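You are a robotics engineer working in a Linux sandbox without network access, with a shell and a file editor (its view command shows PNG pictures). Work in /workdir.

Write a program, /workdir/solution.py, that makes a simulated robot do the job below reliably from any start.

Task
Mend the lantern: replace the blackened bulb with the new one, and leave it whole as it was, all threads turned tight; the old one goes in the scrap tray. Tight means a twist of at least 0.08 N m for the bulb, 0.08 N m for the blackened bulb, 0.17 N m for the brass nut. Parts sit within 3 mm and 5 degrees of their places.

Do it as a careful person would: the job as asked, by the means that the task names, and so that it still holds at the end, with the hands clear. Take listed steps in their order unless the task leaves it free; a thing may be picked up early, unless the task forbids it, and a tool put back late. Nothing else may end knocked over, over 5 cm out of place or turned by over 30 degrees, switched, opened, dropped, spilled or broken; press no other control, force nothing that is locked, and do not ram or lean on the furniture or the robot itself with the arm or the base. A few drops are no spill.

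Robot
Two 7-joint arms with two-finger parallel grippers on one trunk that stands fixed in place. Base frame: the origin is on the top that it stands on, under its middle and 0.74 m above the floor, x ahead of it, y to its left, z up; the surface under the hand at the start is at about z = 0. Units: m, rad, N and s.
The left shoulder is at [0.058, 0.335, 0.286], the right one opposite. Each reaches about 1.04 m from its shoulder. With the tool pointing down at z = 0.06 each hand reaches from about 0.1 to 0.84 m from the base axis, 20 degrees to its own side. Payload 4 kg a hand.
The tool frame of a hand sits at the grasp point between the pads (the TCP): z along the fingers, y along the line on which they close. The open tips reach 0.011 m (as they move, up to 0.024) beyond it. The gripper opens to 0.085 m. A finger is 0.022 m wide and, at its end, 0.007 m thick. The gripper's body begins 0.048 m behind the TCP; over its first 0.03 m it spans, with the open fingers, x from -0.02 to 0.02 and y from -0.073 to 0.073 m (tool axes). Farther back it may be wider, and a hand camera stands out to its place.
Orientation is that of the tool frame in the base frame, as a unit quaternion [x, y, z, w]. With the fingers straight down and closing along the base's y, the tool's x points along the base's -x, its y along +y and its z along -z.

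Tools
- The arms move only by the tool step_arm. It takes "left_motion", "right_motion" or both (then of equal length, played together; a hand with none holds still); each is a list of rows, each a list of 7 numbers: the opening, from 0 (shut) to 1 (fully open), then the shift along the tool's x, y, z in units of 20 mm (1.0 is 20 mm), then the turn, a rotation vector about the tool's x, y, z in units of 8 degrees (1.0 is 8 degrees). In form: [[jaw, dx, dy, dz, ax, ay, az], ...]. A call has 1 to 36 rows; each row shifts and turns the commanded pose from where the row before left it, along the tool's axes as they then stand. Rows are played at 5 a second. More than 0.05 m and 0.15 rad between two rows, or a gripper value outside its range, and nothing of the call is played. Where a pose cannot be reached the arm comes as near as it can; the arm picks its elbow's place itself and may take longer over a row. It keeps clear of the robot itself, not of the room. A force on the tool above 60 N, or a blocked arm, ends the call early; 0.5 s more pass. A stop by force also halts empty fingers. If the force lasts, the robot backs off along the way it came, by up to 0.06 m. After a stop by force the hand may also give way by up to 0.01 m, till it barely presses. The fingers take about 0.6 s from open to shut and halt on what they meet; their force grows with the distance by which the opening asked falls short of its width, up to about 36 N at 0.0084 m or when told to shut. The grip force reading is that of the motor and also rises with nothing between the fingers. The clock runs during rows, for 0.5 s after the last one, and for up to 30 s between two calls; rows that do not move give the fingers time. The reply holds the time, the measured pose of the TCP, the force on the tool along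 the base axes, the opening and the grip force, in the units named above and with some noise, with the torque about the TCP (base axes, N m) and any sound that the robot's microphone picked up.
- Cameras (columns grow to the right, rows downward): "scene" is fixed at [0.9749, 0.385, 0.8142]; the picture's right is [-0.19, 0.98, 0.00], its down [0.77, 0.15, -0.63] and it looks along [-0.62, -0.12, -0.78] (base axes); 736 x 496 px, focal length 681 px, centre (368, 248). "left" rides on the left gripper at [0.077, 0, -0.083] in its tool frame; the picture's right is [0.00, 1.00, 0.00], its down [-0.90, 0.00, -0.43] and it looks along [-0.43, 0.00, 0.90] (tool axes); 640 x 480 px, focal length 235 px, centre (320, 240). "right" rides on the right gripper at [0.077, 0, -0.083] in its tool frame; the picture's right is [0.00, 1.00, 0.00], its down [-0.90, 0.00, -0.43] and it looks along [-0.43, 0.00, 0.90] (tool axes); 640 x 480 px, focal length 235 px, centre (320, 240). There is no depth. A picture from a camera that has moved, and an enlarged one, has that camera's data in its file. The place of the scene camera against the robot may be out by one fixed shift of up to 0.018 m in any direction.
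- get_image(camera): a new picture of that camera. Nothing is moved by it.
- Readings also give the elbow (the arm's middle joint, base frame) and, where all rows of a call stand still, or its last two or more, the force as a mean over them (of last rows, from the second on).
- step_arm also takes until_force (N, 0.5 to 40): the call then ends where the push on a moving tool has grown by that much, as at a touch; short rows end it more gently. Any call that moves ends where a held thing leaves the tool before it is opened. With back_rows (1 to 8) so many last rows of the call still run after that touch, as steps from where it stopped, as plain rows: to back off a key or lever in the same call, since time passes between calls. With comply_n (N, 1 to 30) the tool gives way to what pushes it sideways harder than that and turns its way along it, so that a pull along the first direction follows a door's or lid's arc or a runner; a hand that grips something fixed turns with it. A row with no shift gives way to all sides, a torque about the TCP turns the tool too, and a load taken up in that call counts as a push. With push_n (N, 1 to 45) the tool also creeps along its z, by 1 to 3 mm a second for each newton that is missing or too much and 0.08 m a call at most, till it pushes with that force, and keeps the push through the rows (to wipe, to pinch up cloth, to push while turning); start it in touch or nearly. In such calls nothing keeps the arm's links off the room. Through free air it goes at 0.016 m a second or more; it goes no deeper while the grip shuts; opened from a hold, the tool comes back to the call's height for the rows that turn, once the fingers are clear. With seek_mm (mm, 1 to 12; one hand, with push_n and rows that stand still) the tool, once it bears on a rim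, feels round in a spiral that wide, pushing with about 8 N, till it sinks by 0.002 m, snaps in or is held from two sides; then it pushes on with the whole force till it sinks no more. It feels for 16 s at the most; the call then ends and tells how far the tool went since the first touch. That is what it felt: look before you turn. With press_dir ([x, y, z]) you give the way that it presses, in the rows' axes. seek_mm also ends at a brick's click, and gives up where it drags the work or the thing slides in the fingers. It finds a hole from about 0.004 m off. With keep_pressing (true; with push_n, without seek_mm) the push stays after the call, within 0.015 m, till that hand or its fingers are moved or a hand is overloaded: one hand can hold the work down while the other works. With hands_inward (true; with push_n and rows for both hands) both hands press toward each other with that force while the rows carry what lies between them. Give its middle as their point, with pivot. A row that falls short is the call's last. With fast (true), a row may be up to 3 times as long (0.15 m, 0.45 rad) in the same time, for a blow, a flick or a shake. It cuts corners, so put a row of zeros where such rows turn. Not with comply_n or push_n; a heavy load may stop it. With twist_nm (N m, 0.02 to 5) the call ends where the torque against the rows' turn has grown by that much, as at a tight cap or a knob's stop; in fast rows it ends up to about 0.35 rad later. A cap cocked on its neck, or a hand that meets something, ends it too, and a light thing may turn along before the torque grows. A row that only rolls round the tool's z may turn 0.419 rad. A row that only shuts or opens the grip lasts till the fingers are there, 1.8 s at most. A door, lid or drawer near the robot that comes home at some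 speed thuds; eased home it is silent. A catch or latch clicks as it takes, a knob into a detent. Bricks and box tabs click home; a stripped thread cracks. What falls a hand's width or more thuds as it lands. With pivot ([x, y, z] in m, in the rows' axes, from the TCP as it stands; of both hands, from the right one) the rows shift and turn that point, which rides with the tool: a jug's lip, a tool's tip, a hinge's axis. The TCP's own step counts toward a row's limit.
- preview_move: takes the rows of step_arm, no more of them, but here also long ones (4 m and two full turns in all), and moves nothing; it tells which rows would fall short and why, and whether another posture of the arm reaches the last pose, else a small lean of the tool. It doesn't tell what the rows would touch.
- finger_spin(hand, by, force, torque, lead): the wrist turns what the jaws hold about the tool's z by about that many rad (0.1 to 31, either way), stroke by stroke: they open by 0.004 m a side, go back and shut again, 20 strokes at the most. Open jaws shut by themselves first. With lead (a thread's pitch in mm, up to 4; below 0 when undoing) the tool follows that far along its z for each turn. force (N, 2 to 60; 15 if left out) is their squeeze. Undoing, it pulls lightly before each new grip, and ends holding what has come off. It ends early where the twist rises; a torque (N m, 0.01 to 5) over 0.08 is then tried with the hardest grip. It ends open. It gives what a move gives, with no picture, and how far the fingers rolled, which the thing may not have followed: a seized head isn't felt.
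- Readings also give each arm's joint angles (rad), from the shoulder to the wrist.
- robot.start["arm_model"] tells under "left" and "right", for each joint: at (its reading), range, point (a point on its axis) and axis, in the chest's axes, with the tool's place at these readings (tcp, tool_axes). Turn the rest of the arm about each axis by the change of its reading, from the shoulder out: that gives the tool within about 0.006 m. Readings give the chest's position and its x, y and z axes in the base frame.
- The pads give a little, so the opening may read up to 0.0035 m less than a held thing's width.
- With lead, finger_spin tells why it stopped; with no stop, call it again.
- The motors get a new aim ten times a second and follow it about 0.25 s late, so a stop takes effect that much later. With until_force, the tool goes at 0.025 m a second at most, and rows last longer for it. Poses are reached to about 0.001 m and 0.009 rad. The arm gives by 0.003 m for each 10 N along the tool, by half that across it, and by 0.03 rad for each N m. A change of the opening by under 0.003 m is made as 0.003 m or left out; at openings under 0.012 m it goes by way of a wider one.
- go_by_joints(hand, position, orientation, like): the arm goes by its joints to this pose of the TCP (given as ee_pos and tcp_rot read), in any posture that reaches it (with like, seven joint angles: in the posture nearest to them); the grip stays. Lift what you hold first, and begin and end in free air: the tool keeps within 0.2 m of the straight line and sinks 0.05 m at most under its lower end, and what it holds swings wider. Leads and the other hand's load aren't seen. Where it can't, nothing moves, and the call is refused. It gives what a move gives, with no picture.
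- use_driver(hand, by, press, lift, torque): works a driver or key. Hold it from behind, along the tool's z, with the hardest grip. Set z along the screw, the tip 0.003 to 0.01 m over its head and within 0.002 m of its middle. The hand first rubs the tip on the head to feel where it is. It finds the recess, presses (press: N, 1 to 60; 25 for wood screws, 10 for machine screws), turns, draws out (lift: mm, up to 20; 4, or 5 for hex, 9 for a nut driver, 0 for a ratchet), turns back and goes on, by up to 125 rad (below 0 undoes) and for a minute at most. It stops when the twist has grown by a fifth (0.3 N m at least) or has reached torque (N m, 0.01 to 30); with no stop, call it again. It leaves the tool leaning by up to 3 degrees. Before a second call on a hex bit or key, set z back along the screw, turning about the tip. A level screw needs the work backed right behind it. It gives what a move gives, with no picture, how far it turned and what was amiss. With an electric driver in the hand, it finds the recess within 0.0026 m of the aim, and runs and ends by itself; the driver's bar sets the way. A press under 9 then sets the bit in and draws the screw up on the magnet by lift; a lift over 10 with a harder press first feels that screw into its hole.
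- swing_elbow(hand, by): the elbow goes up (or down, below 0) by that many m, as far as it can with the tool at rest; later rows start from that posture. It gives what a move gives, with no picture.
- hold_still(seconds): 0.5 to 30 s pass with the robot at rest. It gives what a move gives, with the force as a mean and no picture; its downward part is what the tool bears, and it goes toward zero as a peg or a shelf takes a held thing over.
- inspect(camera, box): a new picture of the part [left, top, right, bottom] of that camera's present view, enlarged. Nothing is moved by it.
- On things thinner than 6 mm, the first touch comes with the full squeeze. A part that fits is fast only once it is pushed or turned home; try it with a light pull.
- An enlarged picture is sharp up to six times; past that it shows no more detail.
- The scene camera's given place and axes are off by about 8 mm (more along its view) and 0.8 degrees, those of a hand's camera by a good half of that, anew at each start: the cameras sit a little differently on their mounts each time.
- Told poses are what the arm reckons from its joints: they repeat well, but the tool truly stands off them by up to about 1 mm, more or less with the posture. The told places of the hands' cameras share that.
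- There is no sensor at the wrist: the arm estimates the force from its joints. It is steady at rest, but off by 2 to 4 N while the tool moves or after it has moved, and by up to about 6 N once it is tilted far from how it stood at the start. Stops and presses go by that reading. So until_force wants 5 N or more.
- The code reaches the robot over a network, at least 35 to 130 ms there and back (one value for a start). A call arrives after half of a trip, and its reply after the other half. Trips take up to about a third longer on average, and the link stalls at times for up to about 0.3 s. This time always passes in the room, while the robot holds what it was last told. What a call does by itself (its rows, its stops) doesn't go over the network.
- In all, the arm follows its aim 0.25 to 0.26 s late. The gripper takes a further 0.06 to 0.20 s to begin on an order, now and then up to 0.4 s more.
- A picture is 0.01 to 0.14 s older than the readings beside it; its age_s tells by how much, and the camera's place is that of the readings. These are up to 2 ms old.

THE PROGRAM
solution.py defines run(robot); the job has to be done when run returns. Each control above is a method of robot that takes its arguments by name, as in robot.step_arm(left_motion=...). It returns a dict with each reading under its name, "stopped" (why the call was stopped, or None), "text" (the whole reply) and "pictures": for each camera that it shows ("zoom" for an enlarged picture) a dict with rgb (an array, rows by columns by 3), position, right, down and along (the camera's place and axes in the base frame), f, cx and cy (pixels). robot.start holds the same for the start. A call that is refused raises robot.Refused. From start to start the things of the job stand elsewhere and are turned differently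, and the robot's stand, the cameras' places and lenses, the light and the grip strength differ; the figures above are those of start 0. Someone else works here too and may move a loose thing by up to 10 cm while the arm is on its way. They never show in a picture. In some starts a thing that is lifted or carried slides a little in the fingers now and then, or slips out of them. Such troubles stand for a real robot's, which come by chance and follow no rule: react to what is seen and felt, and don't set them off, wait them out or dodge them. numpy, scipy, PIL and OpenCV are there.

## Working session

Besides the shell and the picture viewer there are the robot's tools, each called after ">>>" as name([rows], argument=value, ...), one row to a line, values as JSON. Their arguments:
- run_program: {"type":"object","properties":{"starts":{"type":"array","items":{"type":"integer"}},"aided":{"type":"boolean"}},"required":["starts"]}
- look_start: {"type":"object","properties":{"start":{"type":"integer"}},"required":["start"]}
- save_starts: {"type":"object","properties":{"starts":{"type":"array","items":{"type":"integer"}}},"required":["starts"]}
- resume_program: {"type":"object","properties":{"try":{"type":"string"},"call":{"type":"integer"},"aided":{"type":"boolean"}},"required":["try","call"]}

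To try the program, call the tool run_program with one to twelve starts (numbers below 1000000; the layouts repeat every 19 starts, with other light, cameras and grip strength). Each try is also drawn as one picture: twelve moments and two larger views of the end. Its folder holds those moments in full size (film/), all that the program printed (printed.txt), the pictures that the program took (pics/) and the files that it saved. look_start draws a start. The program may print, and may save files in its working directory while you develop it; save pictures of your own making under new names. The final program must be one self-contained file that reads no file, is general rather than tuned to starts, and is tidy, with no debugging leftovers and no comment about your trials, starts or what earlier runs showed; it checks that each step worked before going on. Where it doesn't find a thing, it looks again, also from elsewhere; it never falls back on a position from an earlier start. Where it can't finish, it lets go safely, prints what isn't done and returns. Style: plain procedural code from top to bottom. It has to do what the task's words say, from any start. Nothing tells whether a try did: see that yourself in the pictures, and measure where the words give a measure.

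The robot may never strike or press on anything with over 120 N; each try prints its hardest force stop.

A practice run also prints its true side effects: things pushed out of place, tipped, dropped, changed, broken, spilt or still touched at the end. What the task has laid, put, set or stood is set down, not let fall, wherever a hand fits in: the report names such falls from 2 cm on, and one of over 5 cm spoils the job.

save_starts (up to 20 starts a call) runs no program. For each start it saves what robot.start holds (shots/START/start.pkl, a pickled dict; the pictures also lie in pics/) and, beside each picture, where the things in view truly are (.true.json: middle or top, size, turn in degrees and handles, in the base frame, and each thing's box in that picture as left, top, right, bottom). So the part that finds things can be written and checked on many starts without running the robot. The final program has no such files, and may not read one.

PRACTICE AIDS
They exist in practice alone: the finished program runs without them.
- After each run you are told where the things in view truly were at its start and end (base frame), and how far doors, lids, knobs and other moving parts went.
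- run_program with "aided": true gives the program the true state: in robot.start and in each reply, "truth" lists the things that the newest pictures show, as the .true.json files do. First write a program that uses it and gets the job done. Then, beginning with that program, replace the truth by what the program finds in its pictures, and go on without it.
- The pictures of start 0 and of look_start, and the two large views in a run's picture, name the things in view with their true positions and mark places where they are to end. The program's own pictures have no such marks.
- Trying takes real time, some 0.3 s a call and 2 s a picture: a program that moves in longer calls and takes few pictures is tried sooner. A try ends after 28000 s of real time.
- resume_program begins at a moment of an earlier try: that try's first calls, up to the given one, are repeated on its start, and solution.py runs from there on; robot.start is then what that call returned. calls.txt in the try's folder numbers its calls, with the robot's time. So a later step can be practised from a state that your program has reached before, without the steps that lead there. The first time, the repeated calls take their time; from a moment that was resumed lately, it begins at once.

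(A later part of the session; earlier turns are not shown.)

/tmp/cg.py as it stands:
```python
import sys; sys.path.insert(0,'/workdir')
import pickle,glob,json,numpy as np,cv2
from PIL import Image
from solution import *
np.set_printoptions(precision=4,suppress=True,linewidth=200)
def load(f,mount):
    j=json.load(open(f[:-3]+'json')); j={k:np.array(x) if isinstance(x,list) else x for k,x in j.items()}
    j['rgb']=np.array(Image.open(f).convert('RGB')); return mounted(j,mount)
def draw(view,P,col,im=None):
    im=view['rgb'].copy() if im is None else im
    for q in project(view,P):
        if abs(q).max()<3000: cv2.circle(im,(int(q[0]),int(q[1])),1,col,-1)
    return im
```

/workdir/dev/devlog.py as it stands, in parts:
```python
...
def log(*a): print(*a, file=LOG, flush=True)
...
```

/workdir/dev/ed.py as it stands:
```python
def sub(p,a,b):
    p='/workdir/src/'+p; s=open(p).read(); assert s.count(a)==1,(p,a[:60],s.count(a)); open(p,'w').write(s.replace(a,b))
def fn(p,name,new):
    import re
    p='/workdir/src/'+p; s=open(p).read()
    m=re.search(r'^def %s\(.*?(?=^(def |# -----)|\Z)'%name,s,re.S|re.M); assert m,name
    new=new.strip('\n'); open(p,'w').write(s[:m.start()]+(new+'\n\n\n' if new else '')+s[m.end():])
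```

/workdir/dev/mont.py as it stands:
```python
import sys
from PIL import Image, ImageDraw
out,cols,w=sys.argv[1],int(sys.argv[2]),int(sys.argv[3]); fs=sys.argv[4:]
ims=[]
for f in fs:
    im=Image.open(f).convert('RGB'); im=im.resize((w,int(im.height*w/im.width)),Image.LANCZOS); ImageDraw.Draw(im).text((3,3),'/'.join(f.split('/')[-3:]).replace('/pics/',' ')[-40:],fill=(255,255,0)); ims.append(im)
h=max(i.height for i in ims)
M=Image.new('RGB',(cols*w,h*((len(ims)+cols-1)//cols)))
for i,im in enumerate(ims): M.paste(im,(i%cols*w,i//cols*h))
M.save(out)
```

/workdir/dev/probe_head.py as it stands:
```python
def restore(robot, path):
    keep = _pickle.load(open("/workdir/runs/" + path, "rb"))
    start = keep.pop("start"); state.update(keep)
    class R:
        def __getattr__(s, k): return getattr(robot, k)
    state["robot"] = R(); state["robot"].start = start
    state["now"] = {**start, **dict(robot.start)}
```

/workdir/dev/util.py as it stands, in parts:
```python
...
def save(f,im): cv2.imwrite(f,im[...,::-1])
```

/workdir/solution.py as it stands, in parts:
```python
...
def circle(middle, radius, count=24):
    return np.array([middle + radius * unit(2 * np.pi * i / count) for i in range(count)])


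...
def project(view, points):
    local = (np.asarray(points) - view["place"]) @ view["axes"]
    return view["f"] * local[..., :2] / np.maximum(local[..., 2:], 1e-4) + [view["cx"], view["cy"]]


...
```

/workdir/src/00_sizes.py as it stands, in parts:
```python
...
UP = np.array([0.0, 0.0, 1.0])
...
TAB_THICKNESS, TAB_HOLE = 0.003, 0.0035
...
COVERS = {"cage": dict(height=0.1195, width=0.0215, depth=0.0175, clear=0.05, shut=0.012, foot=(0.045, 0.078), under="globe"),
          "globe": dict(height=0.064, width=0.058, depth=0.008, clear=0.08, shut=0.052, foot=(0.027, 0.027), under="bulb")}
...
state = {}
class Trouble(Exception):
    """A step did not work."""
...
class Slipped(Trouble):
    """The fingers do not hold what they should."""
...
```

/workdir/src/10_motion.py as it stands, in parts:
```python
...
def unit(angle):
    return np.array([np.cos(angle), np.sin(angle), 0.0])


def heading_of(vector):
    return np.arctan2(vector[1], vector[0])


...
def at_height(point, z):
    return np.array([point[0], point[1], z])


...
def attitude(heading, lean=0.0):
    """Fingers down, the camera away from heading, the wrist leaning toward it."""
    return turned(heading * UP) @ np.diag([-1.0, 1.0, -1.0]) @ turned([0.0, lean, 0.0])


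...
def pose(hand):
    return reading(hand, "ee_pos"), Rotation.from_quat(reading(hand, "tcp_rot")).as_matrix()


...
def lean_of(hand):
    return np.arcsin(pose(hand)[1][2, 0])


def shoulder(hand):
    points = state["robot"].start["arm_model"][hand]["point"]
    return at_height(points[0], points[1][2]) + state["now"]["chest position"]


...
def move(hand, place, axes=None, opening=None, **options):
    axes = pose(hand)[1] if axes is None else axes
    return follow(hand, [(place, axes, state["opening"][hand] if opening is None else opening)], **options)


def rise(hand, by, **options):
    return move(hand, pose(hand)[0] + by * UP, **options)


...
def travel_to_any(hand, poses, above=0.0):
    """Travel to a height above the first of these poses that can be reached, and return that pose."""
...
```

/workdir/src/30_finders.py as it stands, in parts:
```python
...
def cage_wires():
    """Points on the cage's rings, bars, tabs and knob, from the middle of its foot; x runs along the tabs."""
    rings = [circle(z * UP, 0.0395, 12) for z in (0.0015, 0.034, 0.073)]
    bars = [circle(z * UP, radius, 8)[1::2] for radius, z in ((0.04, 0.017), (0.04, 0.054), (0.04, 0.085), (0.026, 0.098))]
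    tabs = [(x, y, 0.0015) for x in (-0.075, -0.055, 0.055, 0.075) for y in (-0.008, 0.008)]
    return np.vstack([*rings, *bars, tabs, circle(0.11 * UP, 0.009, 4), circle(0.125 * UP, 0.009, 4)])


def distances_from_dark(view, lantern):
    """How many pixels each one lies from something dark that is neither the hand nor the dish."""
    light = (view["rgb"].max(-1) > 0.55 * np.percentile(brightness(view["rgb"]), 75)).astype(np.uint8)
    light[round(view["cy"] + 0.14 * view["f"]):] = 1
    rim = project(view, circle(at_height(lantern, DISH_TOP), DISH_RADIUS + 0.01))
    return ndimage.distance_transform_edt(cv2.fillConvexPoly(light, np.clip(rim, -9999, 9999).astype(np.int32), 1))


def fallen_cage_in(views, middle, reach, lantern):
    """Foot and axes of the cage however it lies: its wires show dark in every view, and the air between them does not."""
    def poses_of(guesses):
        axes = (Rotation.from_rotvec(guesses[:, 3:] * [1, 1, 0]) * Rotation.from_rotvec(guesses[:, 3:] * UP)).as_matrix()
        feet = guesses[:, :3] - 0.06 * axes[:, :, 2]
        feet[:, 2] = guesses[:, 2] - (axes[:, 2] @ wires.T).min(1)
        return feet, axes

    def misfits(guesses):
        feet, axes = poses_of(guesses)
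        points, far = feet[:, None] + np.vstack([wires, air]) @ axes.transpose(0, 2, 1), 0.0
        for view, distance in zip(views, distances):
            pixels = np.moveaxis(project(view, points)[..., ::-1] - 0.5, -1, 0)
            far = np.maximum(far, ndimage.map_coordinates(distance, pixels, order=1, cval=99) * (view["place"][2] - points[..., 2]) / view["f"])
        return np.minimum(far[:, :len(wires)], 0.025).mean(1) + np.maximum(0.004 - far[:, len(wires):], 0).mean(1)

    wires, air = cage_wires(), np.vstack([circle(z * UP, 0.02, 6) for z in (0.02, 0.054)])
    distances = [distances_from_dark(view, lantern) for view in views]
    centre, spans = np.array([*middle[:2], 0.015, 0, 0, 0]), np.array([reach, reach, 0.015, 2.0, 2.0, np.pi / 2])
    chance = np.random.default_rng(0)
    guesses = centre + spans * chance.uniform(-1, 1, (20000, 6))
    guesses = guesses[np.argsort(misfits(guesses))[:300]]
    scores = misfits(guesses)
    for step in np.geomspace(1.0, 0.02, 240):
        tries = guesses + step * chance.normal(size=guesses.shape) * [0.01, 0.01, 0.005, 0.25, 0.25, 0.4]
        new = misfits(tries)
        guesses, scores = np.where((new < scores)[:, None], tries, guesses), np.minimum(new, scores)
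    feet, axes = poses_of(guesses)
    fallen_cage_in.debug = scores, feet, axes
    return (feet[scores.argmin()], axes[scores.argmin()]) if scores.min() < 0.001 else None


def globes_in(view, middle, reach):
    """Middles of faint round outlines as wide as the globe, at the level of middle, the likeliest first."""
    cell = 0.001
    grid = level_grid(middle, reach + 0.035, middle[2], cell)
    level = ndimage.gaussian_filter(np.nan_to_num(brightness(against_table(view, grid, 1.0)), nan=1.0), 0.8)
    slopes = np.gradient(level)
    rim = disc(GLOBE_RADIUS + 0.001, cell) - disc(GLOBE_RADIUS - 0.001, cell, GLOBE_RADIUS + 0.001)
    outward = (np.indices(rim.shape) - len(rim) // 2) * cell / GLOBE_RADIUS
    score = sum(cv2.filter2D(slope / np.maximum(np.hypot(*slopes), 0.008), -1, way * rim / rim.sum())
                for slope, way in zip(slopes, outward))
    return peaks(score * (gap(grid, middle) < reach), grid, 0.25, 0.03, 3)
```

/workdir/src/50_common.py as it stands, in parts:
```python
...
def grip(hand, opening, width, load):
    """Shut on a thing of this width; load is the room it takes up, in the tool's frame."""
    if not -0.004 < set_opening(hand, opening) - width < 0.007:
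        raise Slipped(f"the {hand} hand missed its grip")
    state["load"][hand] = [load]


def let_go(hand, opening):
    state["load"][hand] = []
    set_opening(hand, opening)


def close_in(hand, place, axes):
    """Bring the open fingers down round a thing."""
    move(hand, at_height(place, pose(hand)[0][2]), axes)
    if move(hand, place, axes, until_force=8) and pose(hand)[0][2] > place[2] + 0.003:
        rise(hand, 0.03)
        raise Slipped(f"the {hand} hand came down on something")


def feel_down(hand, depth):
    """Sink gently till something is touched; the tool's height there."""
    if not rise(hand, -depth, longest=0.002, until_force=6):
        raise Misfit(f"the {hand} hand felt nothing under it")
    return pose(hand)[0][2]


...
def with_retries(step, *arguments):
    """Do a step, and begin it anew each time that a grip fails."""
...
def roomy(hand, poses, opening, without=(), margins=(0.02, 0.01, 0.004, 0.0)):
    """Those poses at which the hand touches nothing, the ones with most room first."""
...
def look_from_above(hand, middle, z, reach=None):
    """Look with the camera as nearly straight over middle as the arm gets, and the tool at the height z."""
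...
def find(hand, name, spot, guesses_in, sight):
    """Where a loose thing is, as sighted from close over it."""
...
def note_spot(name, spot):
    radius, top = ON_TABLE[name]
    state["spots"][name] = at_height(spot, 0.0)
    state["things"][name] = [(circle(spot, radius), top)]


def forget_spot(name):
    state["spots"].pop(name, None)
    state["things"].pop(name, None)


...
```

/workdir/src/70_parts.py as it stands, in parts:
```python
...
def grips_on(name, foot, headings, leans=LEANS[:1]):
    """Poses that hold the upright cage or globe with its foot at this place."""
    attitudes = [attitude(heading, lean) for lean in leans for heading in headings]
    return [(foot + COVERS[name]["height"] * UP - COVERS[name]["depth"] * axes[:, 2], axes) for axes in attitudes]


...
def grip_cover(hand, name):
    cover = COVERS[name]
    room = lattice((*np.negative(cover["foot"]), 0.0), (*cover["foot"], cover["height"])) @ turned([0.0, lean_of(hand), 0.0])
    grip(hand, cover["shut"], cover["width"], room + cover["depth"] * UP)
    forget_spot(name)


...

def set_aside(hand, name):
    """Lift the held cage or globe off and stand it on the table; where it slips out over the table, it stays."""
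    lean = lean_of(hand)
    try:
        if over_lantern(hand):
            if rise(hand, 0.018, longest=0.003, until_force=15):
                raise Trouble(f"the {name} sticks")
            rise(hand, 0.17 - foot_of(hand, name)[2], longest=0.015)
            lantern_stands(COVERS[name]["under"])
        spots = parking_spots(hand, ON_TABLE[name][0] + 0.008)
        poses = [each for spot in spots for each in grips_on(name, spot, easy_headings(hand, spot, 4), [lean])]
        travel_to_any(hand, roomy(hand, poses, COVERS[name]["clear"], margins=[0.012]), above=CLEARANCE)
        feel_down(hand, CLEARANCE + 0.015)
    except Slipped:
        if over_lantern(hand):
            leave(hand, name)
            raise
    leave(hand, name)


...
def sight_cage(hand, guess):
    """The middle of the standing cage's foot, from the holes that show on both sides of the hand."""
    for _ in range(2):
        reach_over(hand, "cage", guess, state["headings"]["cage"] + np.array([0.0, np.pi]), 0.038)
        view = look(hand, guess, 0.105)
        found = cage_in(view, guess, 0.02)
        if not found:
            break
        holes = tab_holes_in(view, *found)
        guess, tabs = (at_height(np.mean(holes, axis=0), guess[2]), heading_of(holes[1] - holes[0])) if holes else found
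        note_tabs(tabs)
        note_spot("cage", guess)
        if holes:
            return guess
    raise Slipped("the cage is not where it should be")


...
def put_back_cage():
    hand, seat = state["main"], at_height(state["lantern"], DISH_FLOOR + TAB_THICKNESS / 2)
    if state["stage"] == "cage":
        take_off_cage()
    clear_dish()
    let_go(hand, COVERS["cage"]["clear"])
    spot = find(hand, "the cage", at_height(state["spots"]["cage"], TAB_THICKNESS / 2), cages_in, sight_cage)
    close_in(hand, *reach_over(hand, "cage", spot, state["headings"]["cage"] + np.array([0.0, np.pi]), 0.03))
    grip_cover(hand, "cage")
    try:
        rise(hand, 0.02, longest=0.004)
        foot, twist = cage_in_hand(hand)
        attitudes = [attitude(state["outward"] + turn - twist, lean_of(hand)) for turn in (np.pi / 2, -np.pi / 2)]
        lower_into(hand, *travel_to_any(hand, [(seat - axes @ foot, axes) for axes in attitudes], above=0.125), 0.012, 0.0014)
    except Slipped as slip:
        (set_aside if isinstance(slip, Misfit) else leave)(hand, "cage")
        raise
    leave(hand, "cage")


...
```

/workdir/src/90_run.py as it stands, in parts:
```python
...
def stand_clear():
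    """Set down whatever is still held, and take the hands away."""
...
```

View /tmp/m.png

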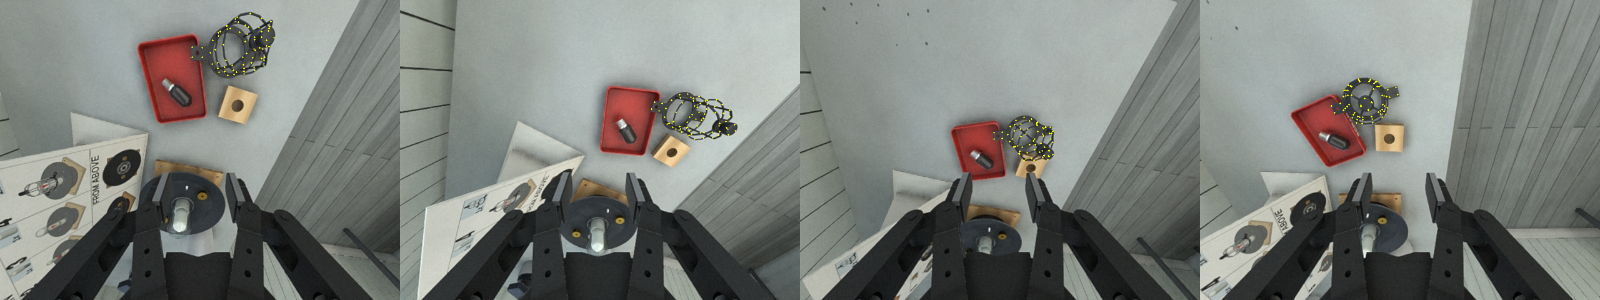

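View /workdir/runs/022_start49/film.png

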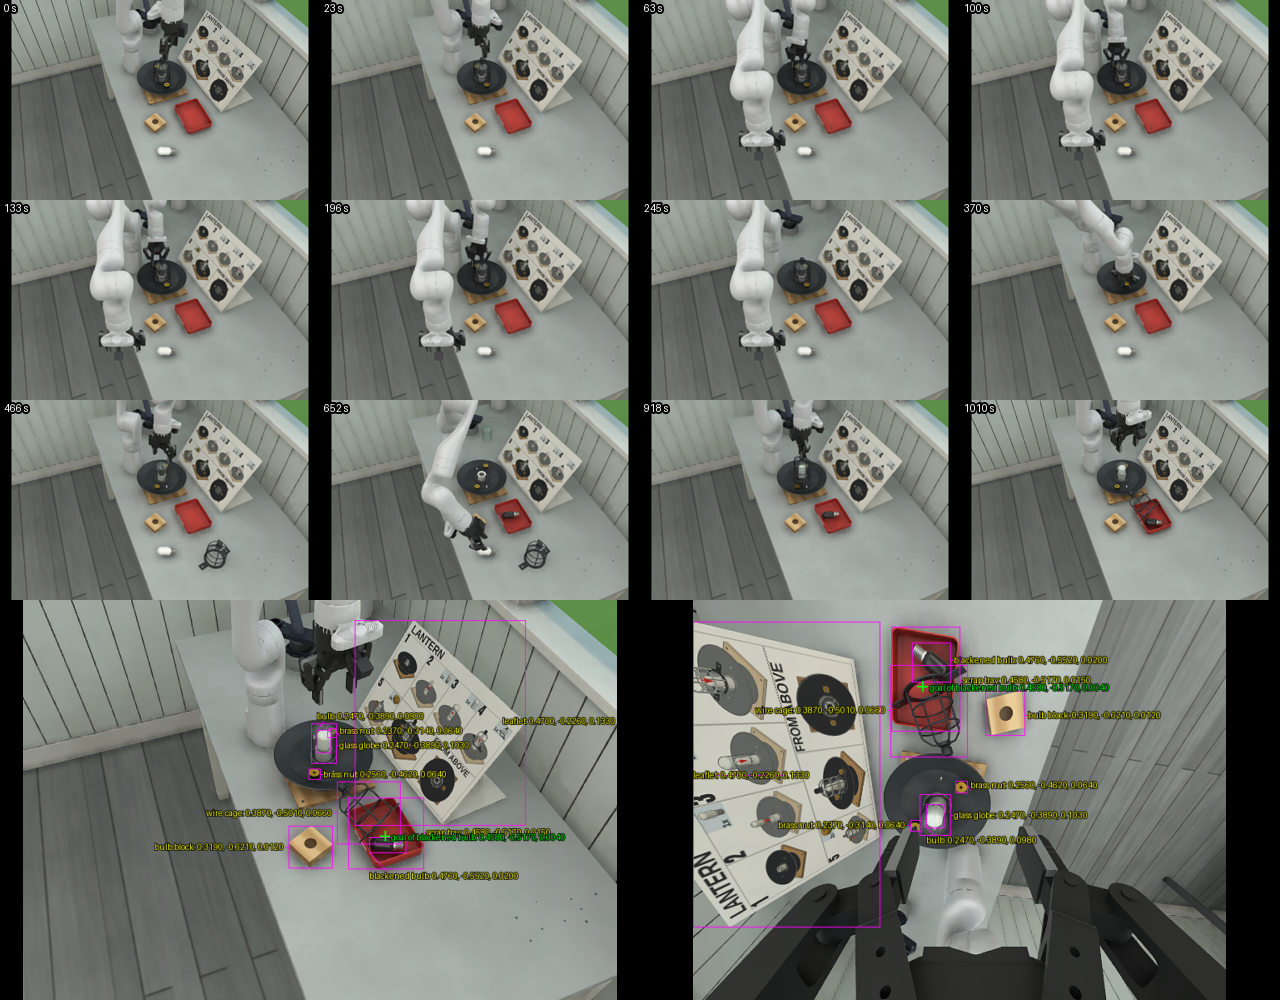

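```bash
cd /workdir; cp -r src old/src_041; python3 - <<'E'
import sys; sys.path.insert(0,'dev')
from ed import *
sub('70_parts.py','''def set_aside(hand, name):
    """Lift the held cage or globe off and stand it on the table; where it slips out over the table, it stays."""
    lean = lean_of(hand)
''','''def set_aside(hand, name, lean=None):
    """Lift the held cage or globe off and stand it on the table; where it slips out over the table, it stays."""
    lean = lean_of(hand) if lean is None else lean
''')
sub('70_parts.py','''        if holes:
            return guess
    raise Slipped("the cage is not where it should be")
''','''        if holes and np.mean(holes, axis=0)[2] < 0.007:
            return guess
    raise Slipped("the cage is not where it should be")


def stand_up_cage(hand, spot):
    """Find the cage that leans or lies about this spot, take it by its knob and stand it on free table."""
    ahead, cover = unit(heading_of(spot - shoulder(hand))), COVERS["cage"]
    for reach in (0.2, 0.03):
        sides = ((0.0, 0.0), (0.07, 0.14), (0.17, 0.0), (0.07, -0.14))
        views = [look_from_above(hand, spot + out * ahead + aside * np.cross(UP, ahead), 0.28) for out, aside in sides]
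        foot, axes, misfit = fallen_cage_in(views, spot, reach, state["lantern"])
        spot = foot + 0.06 * axes[:, 2]
    if misfit > 0.001:
        raise Trouble("the cage is not to be seen")
    knob, toward, tilt = foot + cover["height"] * axes[:, 2], heading_of(axes[:, 2]), np.arccos(axes[2, 2])
    attitudes = [attitude(toward + np.pi * (side < 0), side * lean)
                 for lean in min(tilt, np.radians(45)) - np.radians([0, 15, 30, 45]) for side in (1, -1)]
    poses = roomy(hand, [(knob - cover["depth"] * each[:, 2], each) for each in attitudes], cover["clear"], ["cage"])
    place, tool = travel_to_any(hand, poses, above=0.05)
    close_in(hand, place, tool)
    grip(hand, cover["shut"], cover["width"], (foot + cage_wires() @ axes.T - place) @ tool)
    forget_spot("cage")
    set_aside(hand, "cage", np.arcsin(axes[:, 2] @ tool[:, 0]))
''')
sub('70_parts.py','''    spot = find(hand, "the cage", at_height(state["spots"]["cage"], TAB_THICKNESS / 2), cages_in, sight_cage)
''','''    spot = at_height(state["spots"]["cage"], TAB_THICKNESS / 2)
    try:
        spot = find(hand, "the cage", spot, cages_in, sight_cage)
    except Trouble:
        stand_up_cage(hand, spot)
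        raise Slipped("the cage did not stand upright")
''')
sub('30_finders.py','''    fallen_cage_in.debug = scores, feet, axes
    return (feet[scores.argmin()], axes[scores.argmin()]) if scores.min() < 0.001 else None
''','''    return feet[scores.argmin()], axes[scores.argmin()], scores.min()
''')
sub('30_finders.py','"""Foot and axes of the cage however it lies: its wires show dark in every view, and the air between them does not."""','"""Foot, axes and misfit of the cage however it lies: its wires show dark in every view, and the air inside does not."""')
E
cat dev/probe.sh; cat dev/build.sh; ls dev; cat dev/*log*.py 2>/dev/null | head -120; sed -n '465,480p' runs/037_start161/calls.txt | cut -c1-200; ls runs/038_start161
```

```text
#!/bin/sh
# probe.sh file.py: solution.py = sources + logger + file (which redefines run or job)
cd /workdir; cat src/*.py dev/devlog.py dev/probe_head.py $1 > solution.py; python3 -c "import solution"
#!/bin/sh
cd /workdir; cat src/*.py > solution.py; [ "$1" = final ] || cat dev/devlog.py >> solution.py; python3 -m pyflakes solution.py 2>/dev/null; python3 -c "import solution"; wc -l solution.py
build.sh
bulbs.py
devlog.py
ed.py
first.py
kin.py
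last.sh
lib0.py
lib1.py
lib2.py
mont.py
moves.py
nutland.py
off.py
probe.sh
probe_head.py
resume.py
sh2.sh
show.sh
slides.py
stance.py
t1.py
tight.py
util.py


# ---- development log
import inspect as _inspect, pickle as _pickle, traceback as _tb
np.set_printoptions(precision=4, suppress=True, linewidth=220)
LOG = open("log.txt", "w")
def log(*a): print(*a, file=LOG, flush=True)
def truth(name): return [t for t in state["now"].get("truth", []) if t["name"] == name and "centre" in t]
_command = command
_seen = {}
def _who(): return "<".join([f.function for f in _inspect.stack()[2:8] if f.function not in ("follow", "move", "rise", "run", "job", "<module>", "wrapped", "with_retries")][:3])
def swivel(h):
    p, R = pose(h); w = p - 0.31 * R[:, 2] - shoulder(h); w /= np.linalg.norm(w)
    side = np.cross(UP, w); side /= np.linalg.norm(side); e = reading(h, "elbow") - shoulder(h)
    return np.degrees(np.arctan2(e @ side, e @ np.cross(w, side)))
def command(control, **arguments):
    reply = _command(control, **arguments)
    state["calls"] = state.get("calls", 0) + 1
    if control in ("inspect", "get_image"):
        s = "%d pic" % state["calls"]; p, R = pose(state.get("last", "left"))
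    else:
        hands = [h for h in ("left", "right") if h + "_motion" in arguments or arguments.get("hand") == h] or [state.get("last", "left")]
        h = state["last"] = hands[0]
        p, R = pose(h); y, sw = heading_and_swing(R)
        s = "%d %s %s t%.0f %s y%.0f l%.0f F%s M%.2f w%.1f/%.0f" % (state["calls"], _who()[:50], h[0], reply["clock"], " ".join("%.1f" % x for x in p * 1000), np.degrees(wrap(y)), np.degrees(np.linalg.norm(sw)), np.round(reply[h + "_force"]).astype(int), reply[h + "_moment"][2], reply[h + "_gripper_width"] * 1000, reply[h + "_finger_force"])
        s += " e%.0f" % swivel(h)
        if control != "step_arm" or _who().startswith("try_travel"): s += " q%s" % reading(h, "joint angles").round(1)
        ex = [l for l in reply["text"].split("\n") if not l.startswith(("left_", "right_", "chest", "clock", "left joints", "right joints"))]
        if ex: s += " !" + "|".join(ex).replace("; the commanded pose now lies on the row's line, as far along as the tool got", "").replace("the force on the tool changed by as much as was asked", "force").replace("; the commanded pose is now the measured one", "").replace("stopped in ", "")
    count = {}
    for t in reply.get("truth", []):
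        if "centre" not in t: continue
        k = t["name"].split()[-1] if t["name"] != "blackened bulb" else "old"
        if k == "nut": k += str(count.setdefault(k, 0)); count["nut"] += 1
        v = (t["centre"], t["yaw"], t["tilt"])
        if k in _seen and _seen[k] != v:
            c = np.array(t["centre"]); s += " {%s %s y%d t%d" % (k, (c * 1000).round().astype(int), t["yaw"], t["tilt"])
            if np.linalg.norm(c - p) < 0.1: s += " hand%s" % (R.T @ (c - p) * 1000).round(1)
            s += "}"
        _seen[k] = v
    log(s)
    return reply
def in_reach(hand, poses):
    rows = rows_along(pose(hand), [(*each, state["opening"][hand]) for each in poses], longest=9, widest=9)
    text = state["robot"].preview_move(**{f"{hand}_motion": rows})["text"]; r = "every row is in reach" in text
    state["calls"] = state.get("calls", 0) + 1
    if not r: log("%d no reach" % state["calls"], _who(), poses[-1][0], "y%.0f" % np.degrees(heading_and_swing(poses[-1][1])[0]), "top %.3f" % max(p[0][2] for p in poses), "n%d" % len(rows), reading(hand, "joint angles").round(1), text.replace("\n", "|")[:300])
    return r
def _short(x):
    if isinstance(x, (list, tuple)): return "(" + ", ".join(_short(e) for e in x) + ")"
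    if isinstance(x, (float, np.floating)): return "%.5f" % x
    return str(x).replace("\n", "")
def _wrap(name):
    f = globals()[name]
    def wrapped(*a, **k):
        try: r = f(*a, **k)
        except Trouble as e:
            log("  RAISE", name, repr(e)); raise
        log("  =", name, _short(r)[:200]); return r
    globals()[name] = wrapped
def _step(name):
    f = globals()[name]
    def wrapped(*a, **k):
        log("## %s at call %d t%.0f" % (name, state.get("calls", 0), state["now"]["clock"]))
        keep = {k: v for k, v in state.items() if k not in ("robot", "now")}
        keep["start"] = {k: v for k, v in state["robot"].start.items() if k != "truth"}
        _pickle.dump(keep, open("state_%03d_%s.pkl" % (state.get("calls", 0), name), "wb"))
        try: return f(*a, **k)
        except Trouble as e:
            log("  RAISE", name, repr(e), [x.name for x in _tb.extract_tb(e.__traceback__)][-4:]); raise
    globals()[name] = wrapped
for _n in "solve_mount see_nut measure_nut lifts_off spin_bulb find sight_globe sight_cage sight_bulb cage_in_hand pick_new_bulb".split():
    if _n in globals(): _wrap(_n)
for _n in "prepare take_off_nut put_back_nut take_off_cage take_off_globe scrap_old_bulb fit_new_bulb put_back_globe put_back_cage".split():
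    if _n in globals(): _step(_n)
465 985.6 s step_arm
466 988.2 s step_arm
467 989.0 s step_arm
468 989.1 s inspect
469 990.6 s step_arm
470 990.7 s preview_move
471 991.5 s step_arm
472 994.1 s step_arm
calls.txt
film
film.png
log.txt
pics
printed.txt
solution.py
state_000_prepare.pkl
state_035_take_off_nut.pkl
state_118_take_off_nut.pkl
state_189_take_off_cage.pkl
state_219_take_off_globe.pkl
state_238_scrap_old_bulb.pkl
state_294_fit_new_bulb.pkl
state_313_fit_new_bulb.pkl
state_378_put_back_globe.pkl
state_406_put_back_cage.pkl
state_494_put_back_cage.pkl
state_523_put_back_nut.pkl
state_619_put_back_nut.pkl
```

```bash
cd /workdir; python3 - <<'E'
import sys; sys.path.insert(0,'dev')
from ed import *
sub('70_parts.py','''        spot = foot + 0.06 * axes[:, 2]
''','''        spot = foot + 0.06 * axes[:, 2]
        note_spot("cage", spot)
''')
sub('70_parts.py','np.arcsin(axes[:, 2] @ tool[:, 0]))','np.arctan2(axes[:, 2] @ tool[:, 0], -axes[:, 2] @ tool[:, 2]))')
E
sed -i 's/cage_in_hand pick_new_bulb"/cage_in_hand pick_new_bulb fallen_cage_in tab_holes_in"/' dev/devlog.py
cat dev/probe_head.py
cat > /tmp/p161.py <<'E'

def run(robot):
    restore(robot, "038_start161/state_406_put_back_cage.pkl")
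    hand = "right"; state["opening"][hand] = 0.05
    note_spot("cage", np.array([0.49, -0.6, 0.0]))
    with_retries(put_back_cage)
    stand_clear()
E
dev/probe.sh /tmp/p161.py
```

```text
def restore(robot, path):
    keep = _pickle.load(open("/workdir/runs/" + path, "rb"))
    start = keep.pop("start"); state.update(keep)
    class R:
        def __getattr__(s, k): return getattr(robot, k)
    state["robot"] = R(); state["robot"].start = start
    state["now"] = {**start, **dict(robot.start)}
```

>>> resume_program(try="037_start161", call=472, aided=true)

```text
start 161: the program crashed; ended at 1062 s after 77 calls; force stops 0; side effects: none; picture: runs/042_start161/film.png
truly, at the start (base frame, m): glass globe middle [0.247, -0.389, 0.103], turned -45.0 degrees; wire cage middle [0.247, -0.389, 0.12], turned -45.0 degrees; bulb middle [0.21, -0.576, 0.016], turned -37.0 degrees; brass nut middle [0.201, -0.342, 0.067], turned -45.0 degrees; brass nut middle [0.294, -0.436, 0.067], turned -45.0 degrees; blackened bulb middle [0.247, -0.389, 0.098], turned -45.0 degrees; scrap tray top [0.517, -0.557, 0.004], turned 155.0 degrees; leaflet middle [0.394, -0.202, 0.133], turned -48.0 degrees; scrap tray middle [0.517, -0.557, 0.015], turned -25.0 degrees; bulb block middle [0.405, -0.649, 0.012], turned -48.0 degrees
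truly, at the end (base frame, m): glass globe middle [0.247, -0.388, 0.103], turned 40.0 degrees; wire cage middle [0.5, -0.691, 0.08], turned -121.0 degrees; bulb middle [0.247, -0.389, 0.098], turned -31.0 degrees; brass nut middle [0.256, -0.461, 0.064], turned 46.0 degrees; blackened bulb middle [0.502, -0.547, 0.02], turned -70.0 degrees; scrap tray top [0.518, -0.555, 0.004], turned 156.0 degrees; bulb block middle [0.405, -0.648, 0.012], turned -48.0 degrees; scrap tray middle [0.518, -0.555, 0.015], turned -24.0 degrees; leaflet middle [0.394, -0.202, 0.133], turned -48.0 degrees
Traceback (most recent call last):
  File "solution.py", line 1471, in put_back_cage
    spot = find(hand, "the cage", spot, cages_in, sight_cage)
  File "solution.py", line 1760, in wrapped
    try: r = f(*a, **k)
             ~^^^^^^^^^
  File "solution.py", line 825, in find
    raise Trouble(f"{name} is not to be seen")
<run_path>.Trouble: the cage is not to be seen

During handling of the above exception, another exception occurred:

Traceback (most recent call last):
  File "solution.py", line 1793, in run
    with_retries(put_back_cage)
    ~~~~~~~~~~~~^^^^^^^^^^^^^^^
  File "solution.py", line 778, in with_retries
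    return step(*arguments)
  File "solution.py", line 1772, in wrapped
    try: return f(*a, **k)
                ~^^^^^^^^^
  File "solution.py", line 1473, in put_back_cage
    stand_up_cage(hand, spot)
    ~~~~~~~~~~~~~^^^^^^^^^^^^
  File "solution.py", line 1438, in stand_up_cage
    raise Trouble("the cage is not to be seen")
<run_path>.Trouble: the cage is not to be seen
```

```bash
cd /workdir; cut -c1-260 runs/042_start161/log.txt | grep -v "no reach" | tail -45; ls runs/042_start161/pics | grep png | tail -12
```

```text
436 pic
438 try_travel<travel_to_any<reach_over r t1022 495.0 -539.0 182.7 y118 l1 F[ 1 -1  0] M-0.19 w50.3/0 e4 q[-0.3  0.5  0.2  1.6 -0.1  1.  -0.6]
439 try_travel<travel_to_any<reach_over r t1022 494.5 -538.0 174.7 y118 l0 F[ 1 -2  1] M-0.11 w50.3/0 e4 q[-0.3  0.5  0.2  1.6 -0.1  1.  -0.5]
440 pic
  = tab_holes_in None
442 try_travel<travel_to_any<reach_over r t1024 495.0 -538.6 183.8 y118 l0 F[2 0 0] M-0.40 w50.3/0 e4 q[-0.3  0.5  0.2  1.6 -0.1  1.1 -0.5]
443 try_travel<travel_to_any<reach_over r t1027 480.4 -530.9 183.5 y-170 l0 F[ 0 -1 -2] M-0.19 w50.3/0 e-6 q[-0.6  0.5 -0.2  1.6  0.1  1.   0.5]
444 try_travel<travel_to_any<reach_over r t1027 481.0 -531.4 174.8 y-170 l0 F[ 0 -1  0] M-0.18 w50.3/0 e-6 q[-0.6  0.5 -0.2  1.6  0.1  1.   0.5]
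445 pic
  = tab_holes_in None
  RAISE sight_cage Slipped('the cage is not where it should be')
447 try_travel<travel_to_any<look_from_above r t1029 481.3 -530.8 183.4 y-170 l0 F[ 1  0 -1] M-0.30 w50.3/0 e-6 q[-0.6  0.5 -0.2  1.6  0.1  1.   0.5]
448 try_travel<travel_to_any<look_from_above r t1031 500.3 -607.7 340.4 y147 l0 F[ 2 -1 -1] M-0.20 w50.3/0 e-1 q[-0.5  0.5  0.   1.1 -0.   1.6  0. ]
449 pic
451 try_travel<travel_to_any<reach_over r t1035 486.4 -533.4 182.8 y118 l0 F[ 0 -1 -1] M-0.24 w50.3/0 e3 q[-0.4  0.5  0.1  1.6 -0.1  1.  -0.6]
452 try_travel<travel_to_any<reach_over r t1036 487.5 -533.6 175.5 y118 l0 F[ 0 -1  0] M-0.14 w50.3/0 e3 q[-0.4  0.5  0.1  1.6 -0.1  1.  -0.6]
453 pic
  = tab_holes_in None
455 try_travel<travel_to_any<reach_over r t1037 487.8 -533.5 183.4 y118 l0 F[ 1 -2 -2] M-0.17 w50.3/0 e3 q[-0.4  0.5  0.1  1.6 -0.1  1.  -0.6]
456 try_travel<travel_to_any<reach_over r t1038 482.4 -531.0 183.3 y122 l1 F[ 1 -1 -1] M-0.13 w50.3/0 e2 q[-0.4  0.5  0.1  1.6 -0.1  1.  -0.5]
457 try_travel<travel_to_any<reach_over r t1039 482.4 -531.6 174.9 y122 l0 F[ 2 -2 -1] M-0.08 w50.3/0 e2 q[-0.4  0.5  0.1  1.6 -0.1  1.  -0.5]
458 pic
  = tab_holes_in None
  RAISE sight_cage Slipped('the cage is not where it should be')
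  RAISE find Trouble('the cage is not to be seen')
460 try_travel<travel_to_any<look_from_above r t1040 481.9 -531.2 183.5 y122 l0 F[2 0 0] M-0.15 w50.3/0 e2 q[-0.4  0.5  0.1  1.6 -0.1  1.  -0.5]
461 try_travel<travel_to_any<look_from_above r t1042 425.3 -559.5 279.9 y148 l0 F[2 0 0] M-0.18 w50.3/0 e-0 q[-0.5  0.3  0.   1.6 -0.   1.3  0. ]
462 pic {nut0 [ 256 -461   64] y46 t0}
464 try_travel<travel_to_any<look_from_above r t1045 550.7 -495.0 280.4 y161 l0 F[ 2 -2 -1] M-0.17 w50.3/0 e-3 q[-0.3  0.5 -0.   1.2  0.   1.4 -0. ]
465 pic {nut0 [ 239 -316   64] y-171 t0}
467 try_travel<travel_to_any<look_from_above r t1048 569.6 -648.6 281.1 y148 l0 F[ 0 -2  0] M-0.25 w50.3/0 e0 q[-0.5  0.7  0.1  0.8 -0.   1.6  0. ]
468 pic
470 try_travel<travel_to_any<look_from_above r t1050 422.0 -699.9 278.1 y134 l0 F[ 2 -1 -1] M-0.13 w50.3/0 e1 q[-0.8  0.5  0.1  1.3 -0.   1.4  0. ]
471 pic {nut0 [ 256 -461   64] y46 t0}
  = fallen_cage_in ([ 0.5074 -0.6802  0.0181], [[ 0.5129 -0.8501 -0.1196] [ 0.8321  0.5265 -0.1743] [ 0.2112 -0.0102  0.9774]], 0.00056)
473 try_travel<travel_to_any<look_from_above r t1056 439.4 -643.6 280.8 y140 l0 F[ 1 -2  0] M-0.15 w50.3/0 e-0 q[-0.7  0.5  0.   1.3 -0.   1.3  0. ]
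474 pic {nut0 [ 239 -316   64] y-171 t0}
476 try_travel<travel_to_any<look_from_above r t1058 565.2 -574.9 280.3 y154 l0 F[ 1 -1 -2] M-0.10 w50.3/0 e-3 q[-0.5  0.6 -0.   1.   0.   1.5 -0. ]
477 pic
479 try_travel<travel_to_any<look_from_above r t1060 606.7 -751.8 280.5 y143 l18 F[ 2 -1  1] M-0.16 w50.3/0 e-0 q[-0.6  0.7  0.   0.9 -0.   1.2  0. ]
480 pic {nut0 [ 256 -461   64] y46 t0}
482 try_travel<travel_to_any<look_from_above r t1062 436.4 -787.3 281.1 y129 l0 F[ 0 -1 -1] M-0.20 w50.3/0 e2 q[-0.8  0.7  0.1  0.9 -0.1  1.5  0. ]
483 pic
  = fallen_cage_in ([ 0.4843 -0.7418  0.0913], [[-0.5964 -0.6936  0.4039] [-0.3755  0.6859  0.6234] [-0.7094  0.2201 -0.6695]], 0.02500)
  RAISE put_back_cage Trouble('the cage is not to be seen') ['wrapped', 'put_back_cage', 'stand_up_cage']
564_zoom.png
568_zoom.png
572_zoom.png
577_zoom.png
581_right.png
585_right.png
588_right.png
591_right.png
594_right.png
597_right.png
600_right.png
603_right.png
```

```bash
cd /workdir; python3 dev/mont.py /tmp/m.png 4 400 $(ls runs/042_start161/pics/*_right.png | tail -8)
```

```text
(no output)
```

View /tmp/m.png

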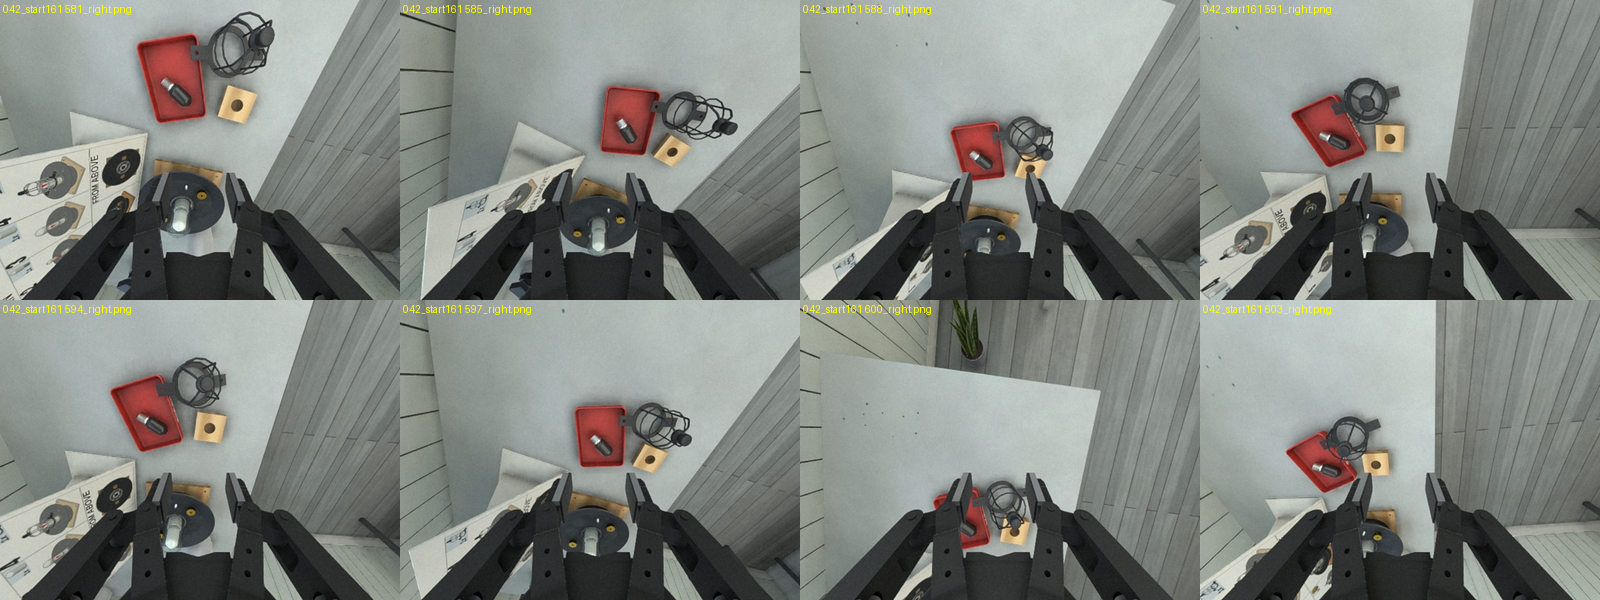

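```bash
cd /workdir; python3 - <<'E'
import sys; sys.path.insert(0,'dev')
from ed import *
fn('30_finders.py','fallen_cage_in','''def fallen_cage_in(views, middle, reach, lantern):
    """Foot, axes and misfit of the cage however it lies: its wires show dark in all views but one, and the air inside does not."""
    def poses_of(guesses):
        axes = (Rotation.from_rotvec(guesses[:, 3:] * [1, 1, 0]) * Rotation.from_rotvec(guesses[:, 3:] * UP)).as_matrix()
        feet = guesses[:, :3] - 0.06 * axes[:, :, 2]
        feet[:, 2] = guesses[:, 2] - (axes[:, 2] @ wires.T).min(1)
        return feet, axes

    def misfits(guesses):
        feet, axes = poses_of(guesses)
        points = feet[:, None] + np.vstack([wires, air]) @ axes.transpose(0, 2, 1)
        far = np.array([ndimage.map_coordinates(distance, project(view, points).T[::-1] - 0.5, order=1, cval=99)
                        * (view["place"][2] - points.T[2]) / view["f"] for view, distance in zip(views, distances)])
        off_wires = np.sort(np.minimum(far[:, :len(wires)], 0.025).mean(1), axis=0)[:-1].mean(0)
        return off_wires + 0.3 * np.maximum(0.003 - far[:, len(wires):].max(0), 0).mean(0)

    wires, air = cage_wires(), np.vstack([circle(z * UP, 0.02, 6) for z in (0.02, 0.054)])
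    distances = [distances_from_dark(view, lantern) for view in views]
    chance = np.random.default_rng(0)
    guesses = [*middle[:2], 0.015, 0, 0, 0] + [reach, reach, 0.015, 2.0, 2.0, np.pi / 2] * chance.uniform(-1, 1, (20000, 6))
    guesses = guesses[np.argsort(misfits(guesses))[:300]]
    scores = misfits(guesses)
    for step in np.geomspace(1.0, 0.02, 300):
        tries = guesses + step * chance.normal(size=guesses.shape) * [0.01, 0.01, 0.005, 0.25, 0.25, 0.4]
        new = misfits(tries)
        guesses, scores = np.where((new < scores)[:, None], tries, guesses), np.minimum(new, scores)
    feet, axes = poses_of(guesses)
    return feet[scores.argmin()], axes[scores.argmin()], scores.min()
''')
sub('70_parts.py','''    for reach in (0.2, 0.03):
        sides = ((0.0, 0.0), (0.07, 0.14), (0.17, 0.0), (0.07, -0.14))
        views = [look_from_above(hand, spot + out * ahead + aside * np.cross(UP, ahead), 0.28) for out, aside in sides]
        foot, axes, misfit = fallen_cage_in(views, spot, reach, state["lantern"])
        spot = foot + 0.06 * axes[:, 2]
        note_spot("cage", spot)
    if misfit > 0.001:
        raise Trouble("the cage is not to be seen")
''','''    for _ in range(2):
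        sides = ((0.0, 0.0), (0.06, 0.13), (0.14, 0.0), (0.06, -0.13))
        views = [look_from_above(hand, spot + out * ahead + aside * np.cross(UP, ahead), 0.28) for out, aside in sides]
        foot, axes, misfit = fallen_cage_in(views, spot, 0.2, state["lantern"])
        spot = foot + 0.06 * axes[:, 2]
    if misfit > 0.0005:
        raise Trouble("the cage is not to be seen")
    note_spot("cage", spot)
''')
E
dev/build.sh final
cat > /tmp/fit2.py <<'E'
exec(open('/tmp/cg.py').read())
import time,re
src=open('/workdir/solution.py').read()
f=src[src.index('def fallen_cage_in'):src.index('def globes_in')].replace('    return feet[scores.argmin()], axes[scores.argmin()], scores.min()','    return scores,feet,axes')
exec(f)
run,st=sys.argv[1:3]
S=pickle.load(open(st,'rb')); hand=S['main']
fs=sorted(glob.glob(f'/workdir/runs/{run}/pics/*_{hand}.png'),key=lambda x:int(x.split('/')[-1].split('_')[0]))
ims=[]
for first in sys.argv[3:]:
    i=[int(x.split('/')[-1].split('_')[0]) for x in fs].index(int(first))
    views=[load(x,S['mount'][hand]) for x in fs[i:i+4]]
    t=time.time(); sc,F,A=fallen_cage_in(views,views[0]['place'],0.2,S['lantern']); i=sc.argmin()
    c=F+0.064*A[:,:,2]; near=(np.linalg.norm(c-c[i],axis=1)<0.006)&(A[:,:,2]@A[i,:,2]>0.98)
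    print(first,'%.1fs'%(time.time()-t),'score',sc[i].round(5),'n',near.sum(),'other',sc[~near].min().round(5),c[i],'tilt %.0f yaw %.0f'%(np.degrees(np.arccos(A[i,2,2])),np.degrees(heading_of(A[i,:,0]))))
    ims.append(np.hstack([cv2.resize(draw(v,F[i]+cage_wires()@A[i].T,(255,255,0)),(400,300)) for v in views]))
Image.fromarray(np.vstack(ims)).save('/tmp/m.png')
E
python3 /tmp/fit2.py 042_start161 runs/038_start161/state_406_put_back_cage.pkl 581 594
```

```text
1703 solution.py
581 6.1s score 0.0001 n 41 other 0.00039 [ 0.4997 -0.6916  0.0798] tilt 12 yaw 58
594 5.5s score 2e-05 n 40 other 0.0003 [ 0.4993 -0.6916  0.0802] tilt 13 yaw 58
```

```bash
cd /workdir; cat > /tmp/p161.py <<'E'

def tip_over(hand, turn):
    let_go(hand, 0.05)
    spot = find(hand, "the cage", at_height(state["spots"]["cage"], TAB_THICKNESS / 2), cages_in, sight_cage)
    h = heading_of(shoulder(hand) - spot) + turn
    close_in(hand, *travel_to_any(hand, grips_on("cage", at_height(spot, 0), [h], [np.radians(-40)]), 0.03))
    grip_cover(hand, "cage")
    rise(hand, 0.06)
    move(hand, pose(hand)[0], attitude(h, np.radians(55)))
    feel_down(hand, 0.17)
    let_go(hand, 0.06); note_spot("cage", spot); rise(hand, 0.1)

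def run(robot):
    restore(robot, "038_start161/state_406_put_back_cage.pkl")
    hand = "right"; state["opening"][hand] = 0.05
    note_spot("cage", np.array([0.49, -0.6, 0.0]))
    stand_up_cage(hand, np.array([0.49, -0.6, 0.0]))
    log("#### tip"); tip_over(hand, 0.7)
    log("#### recover")
    with_retries(put_back_cage)
    stand_clear()
E
dev/probe.sh /tmp/p161.py
```

```text
(no output)
```

>>> resume_program(try="037_start161", call=472, aided=true)

```text
start 161: the program crashed; ended at 1048 s after 45 calls; force stops 0; side effects: none; picture: runs/043_start161/film.png
truly, at the start (base frame, m): glass globe middle [0.247, -0.389, 0.103], turned -45.0 degrees; wire cage middle [0.247, -0.389, 0.12], turned -45.0 degrees; bulb middle [0.21, -0.576, 0.016], turned -37.0 degrees; brass nut middle [0.201, -0.342, 0.067], turned -45.0 degrees; brass nut middle [0.294, -0.436, 0.067], turned -45.0 degrees; blackened bulb middle [0.247, -0.389, 0.098], turned -45.0 degrees; scrap tray top [0.517, -0.557, 0.004], turned 155.0 degrees; leaflet middle [0.394, -0.202, 0.133], turned -48.0 degrees; scrap tray middle [0.517, -0.557, 0.015], turned -25.0 degrees; bulb block middle [0.405, -0.649, 0.012], turned -48.0 degrees
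truly, at the end (base frame, m): glass globe middle [0.247, -0.388, 0.103], turned 40.0 degrees; wire cage middle [0.516, -0.788, 0.064], turned -49.0 degrees; bulb middle [0.247, -0.389, 0.098], turned -31.0 degrees; brass nut middle [0.256, -0.461, 0.064], turned 46.0 degrees; blackened bulb middle [0.502, -0.547, 0.021], turned -70.0 degrees; scrap tray top [0.518, -0.555, 0.004], turned 156.0 degrees; bulb block middle [0.405, -0.648, 0.012], turned -48.0 degrees; scrap tray middle [0.518, -0.555, 0.015], turned -24.0 degrees; leaflet middle [0.394, -0.202, 0.133], turned -48.0 degrees
Traceback (most recent call last):
  File "solution.py", line 1804, in run
    log("#### tip"); tip_over(hand, 0.7)
                     ~~~~~~~~^^^^^^^^^^^
  File "solution.py", line 1792, in tip_over
    close_in(hand, *travel_to_any(hand, grips_on("cage", at_height(spot, 0), [h], [np.radians(-40)]), 0.03))
                    ~~~~~~~~~~~~~^^^^^^^^^^^^^^^^^^^^^^^^^^^^^^^^^^^^^^^^^^^^^^^^^^^^^^^^^^^^^^^^^^^^^^^^^^
  File "solution.py", line 358, in travel_to_any
    raise NoWay(f"the {hand} hand finds no clear way")
<run_path>.NoWay: the right hand finds no clear way
```

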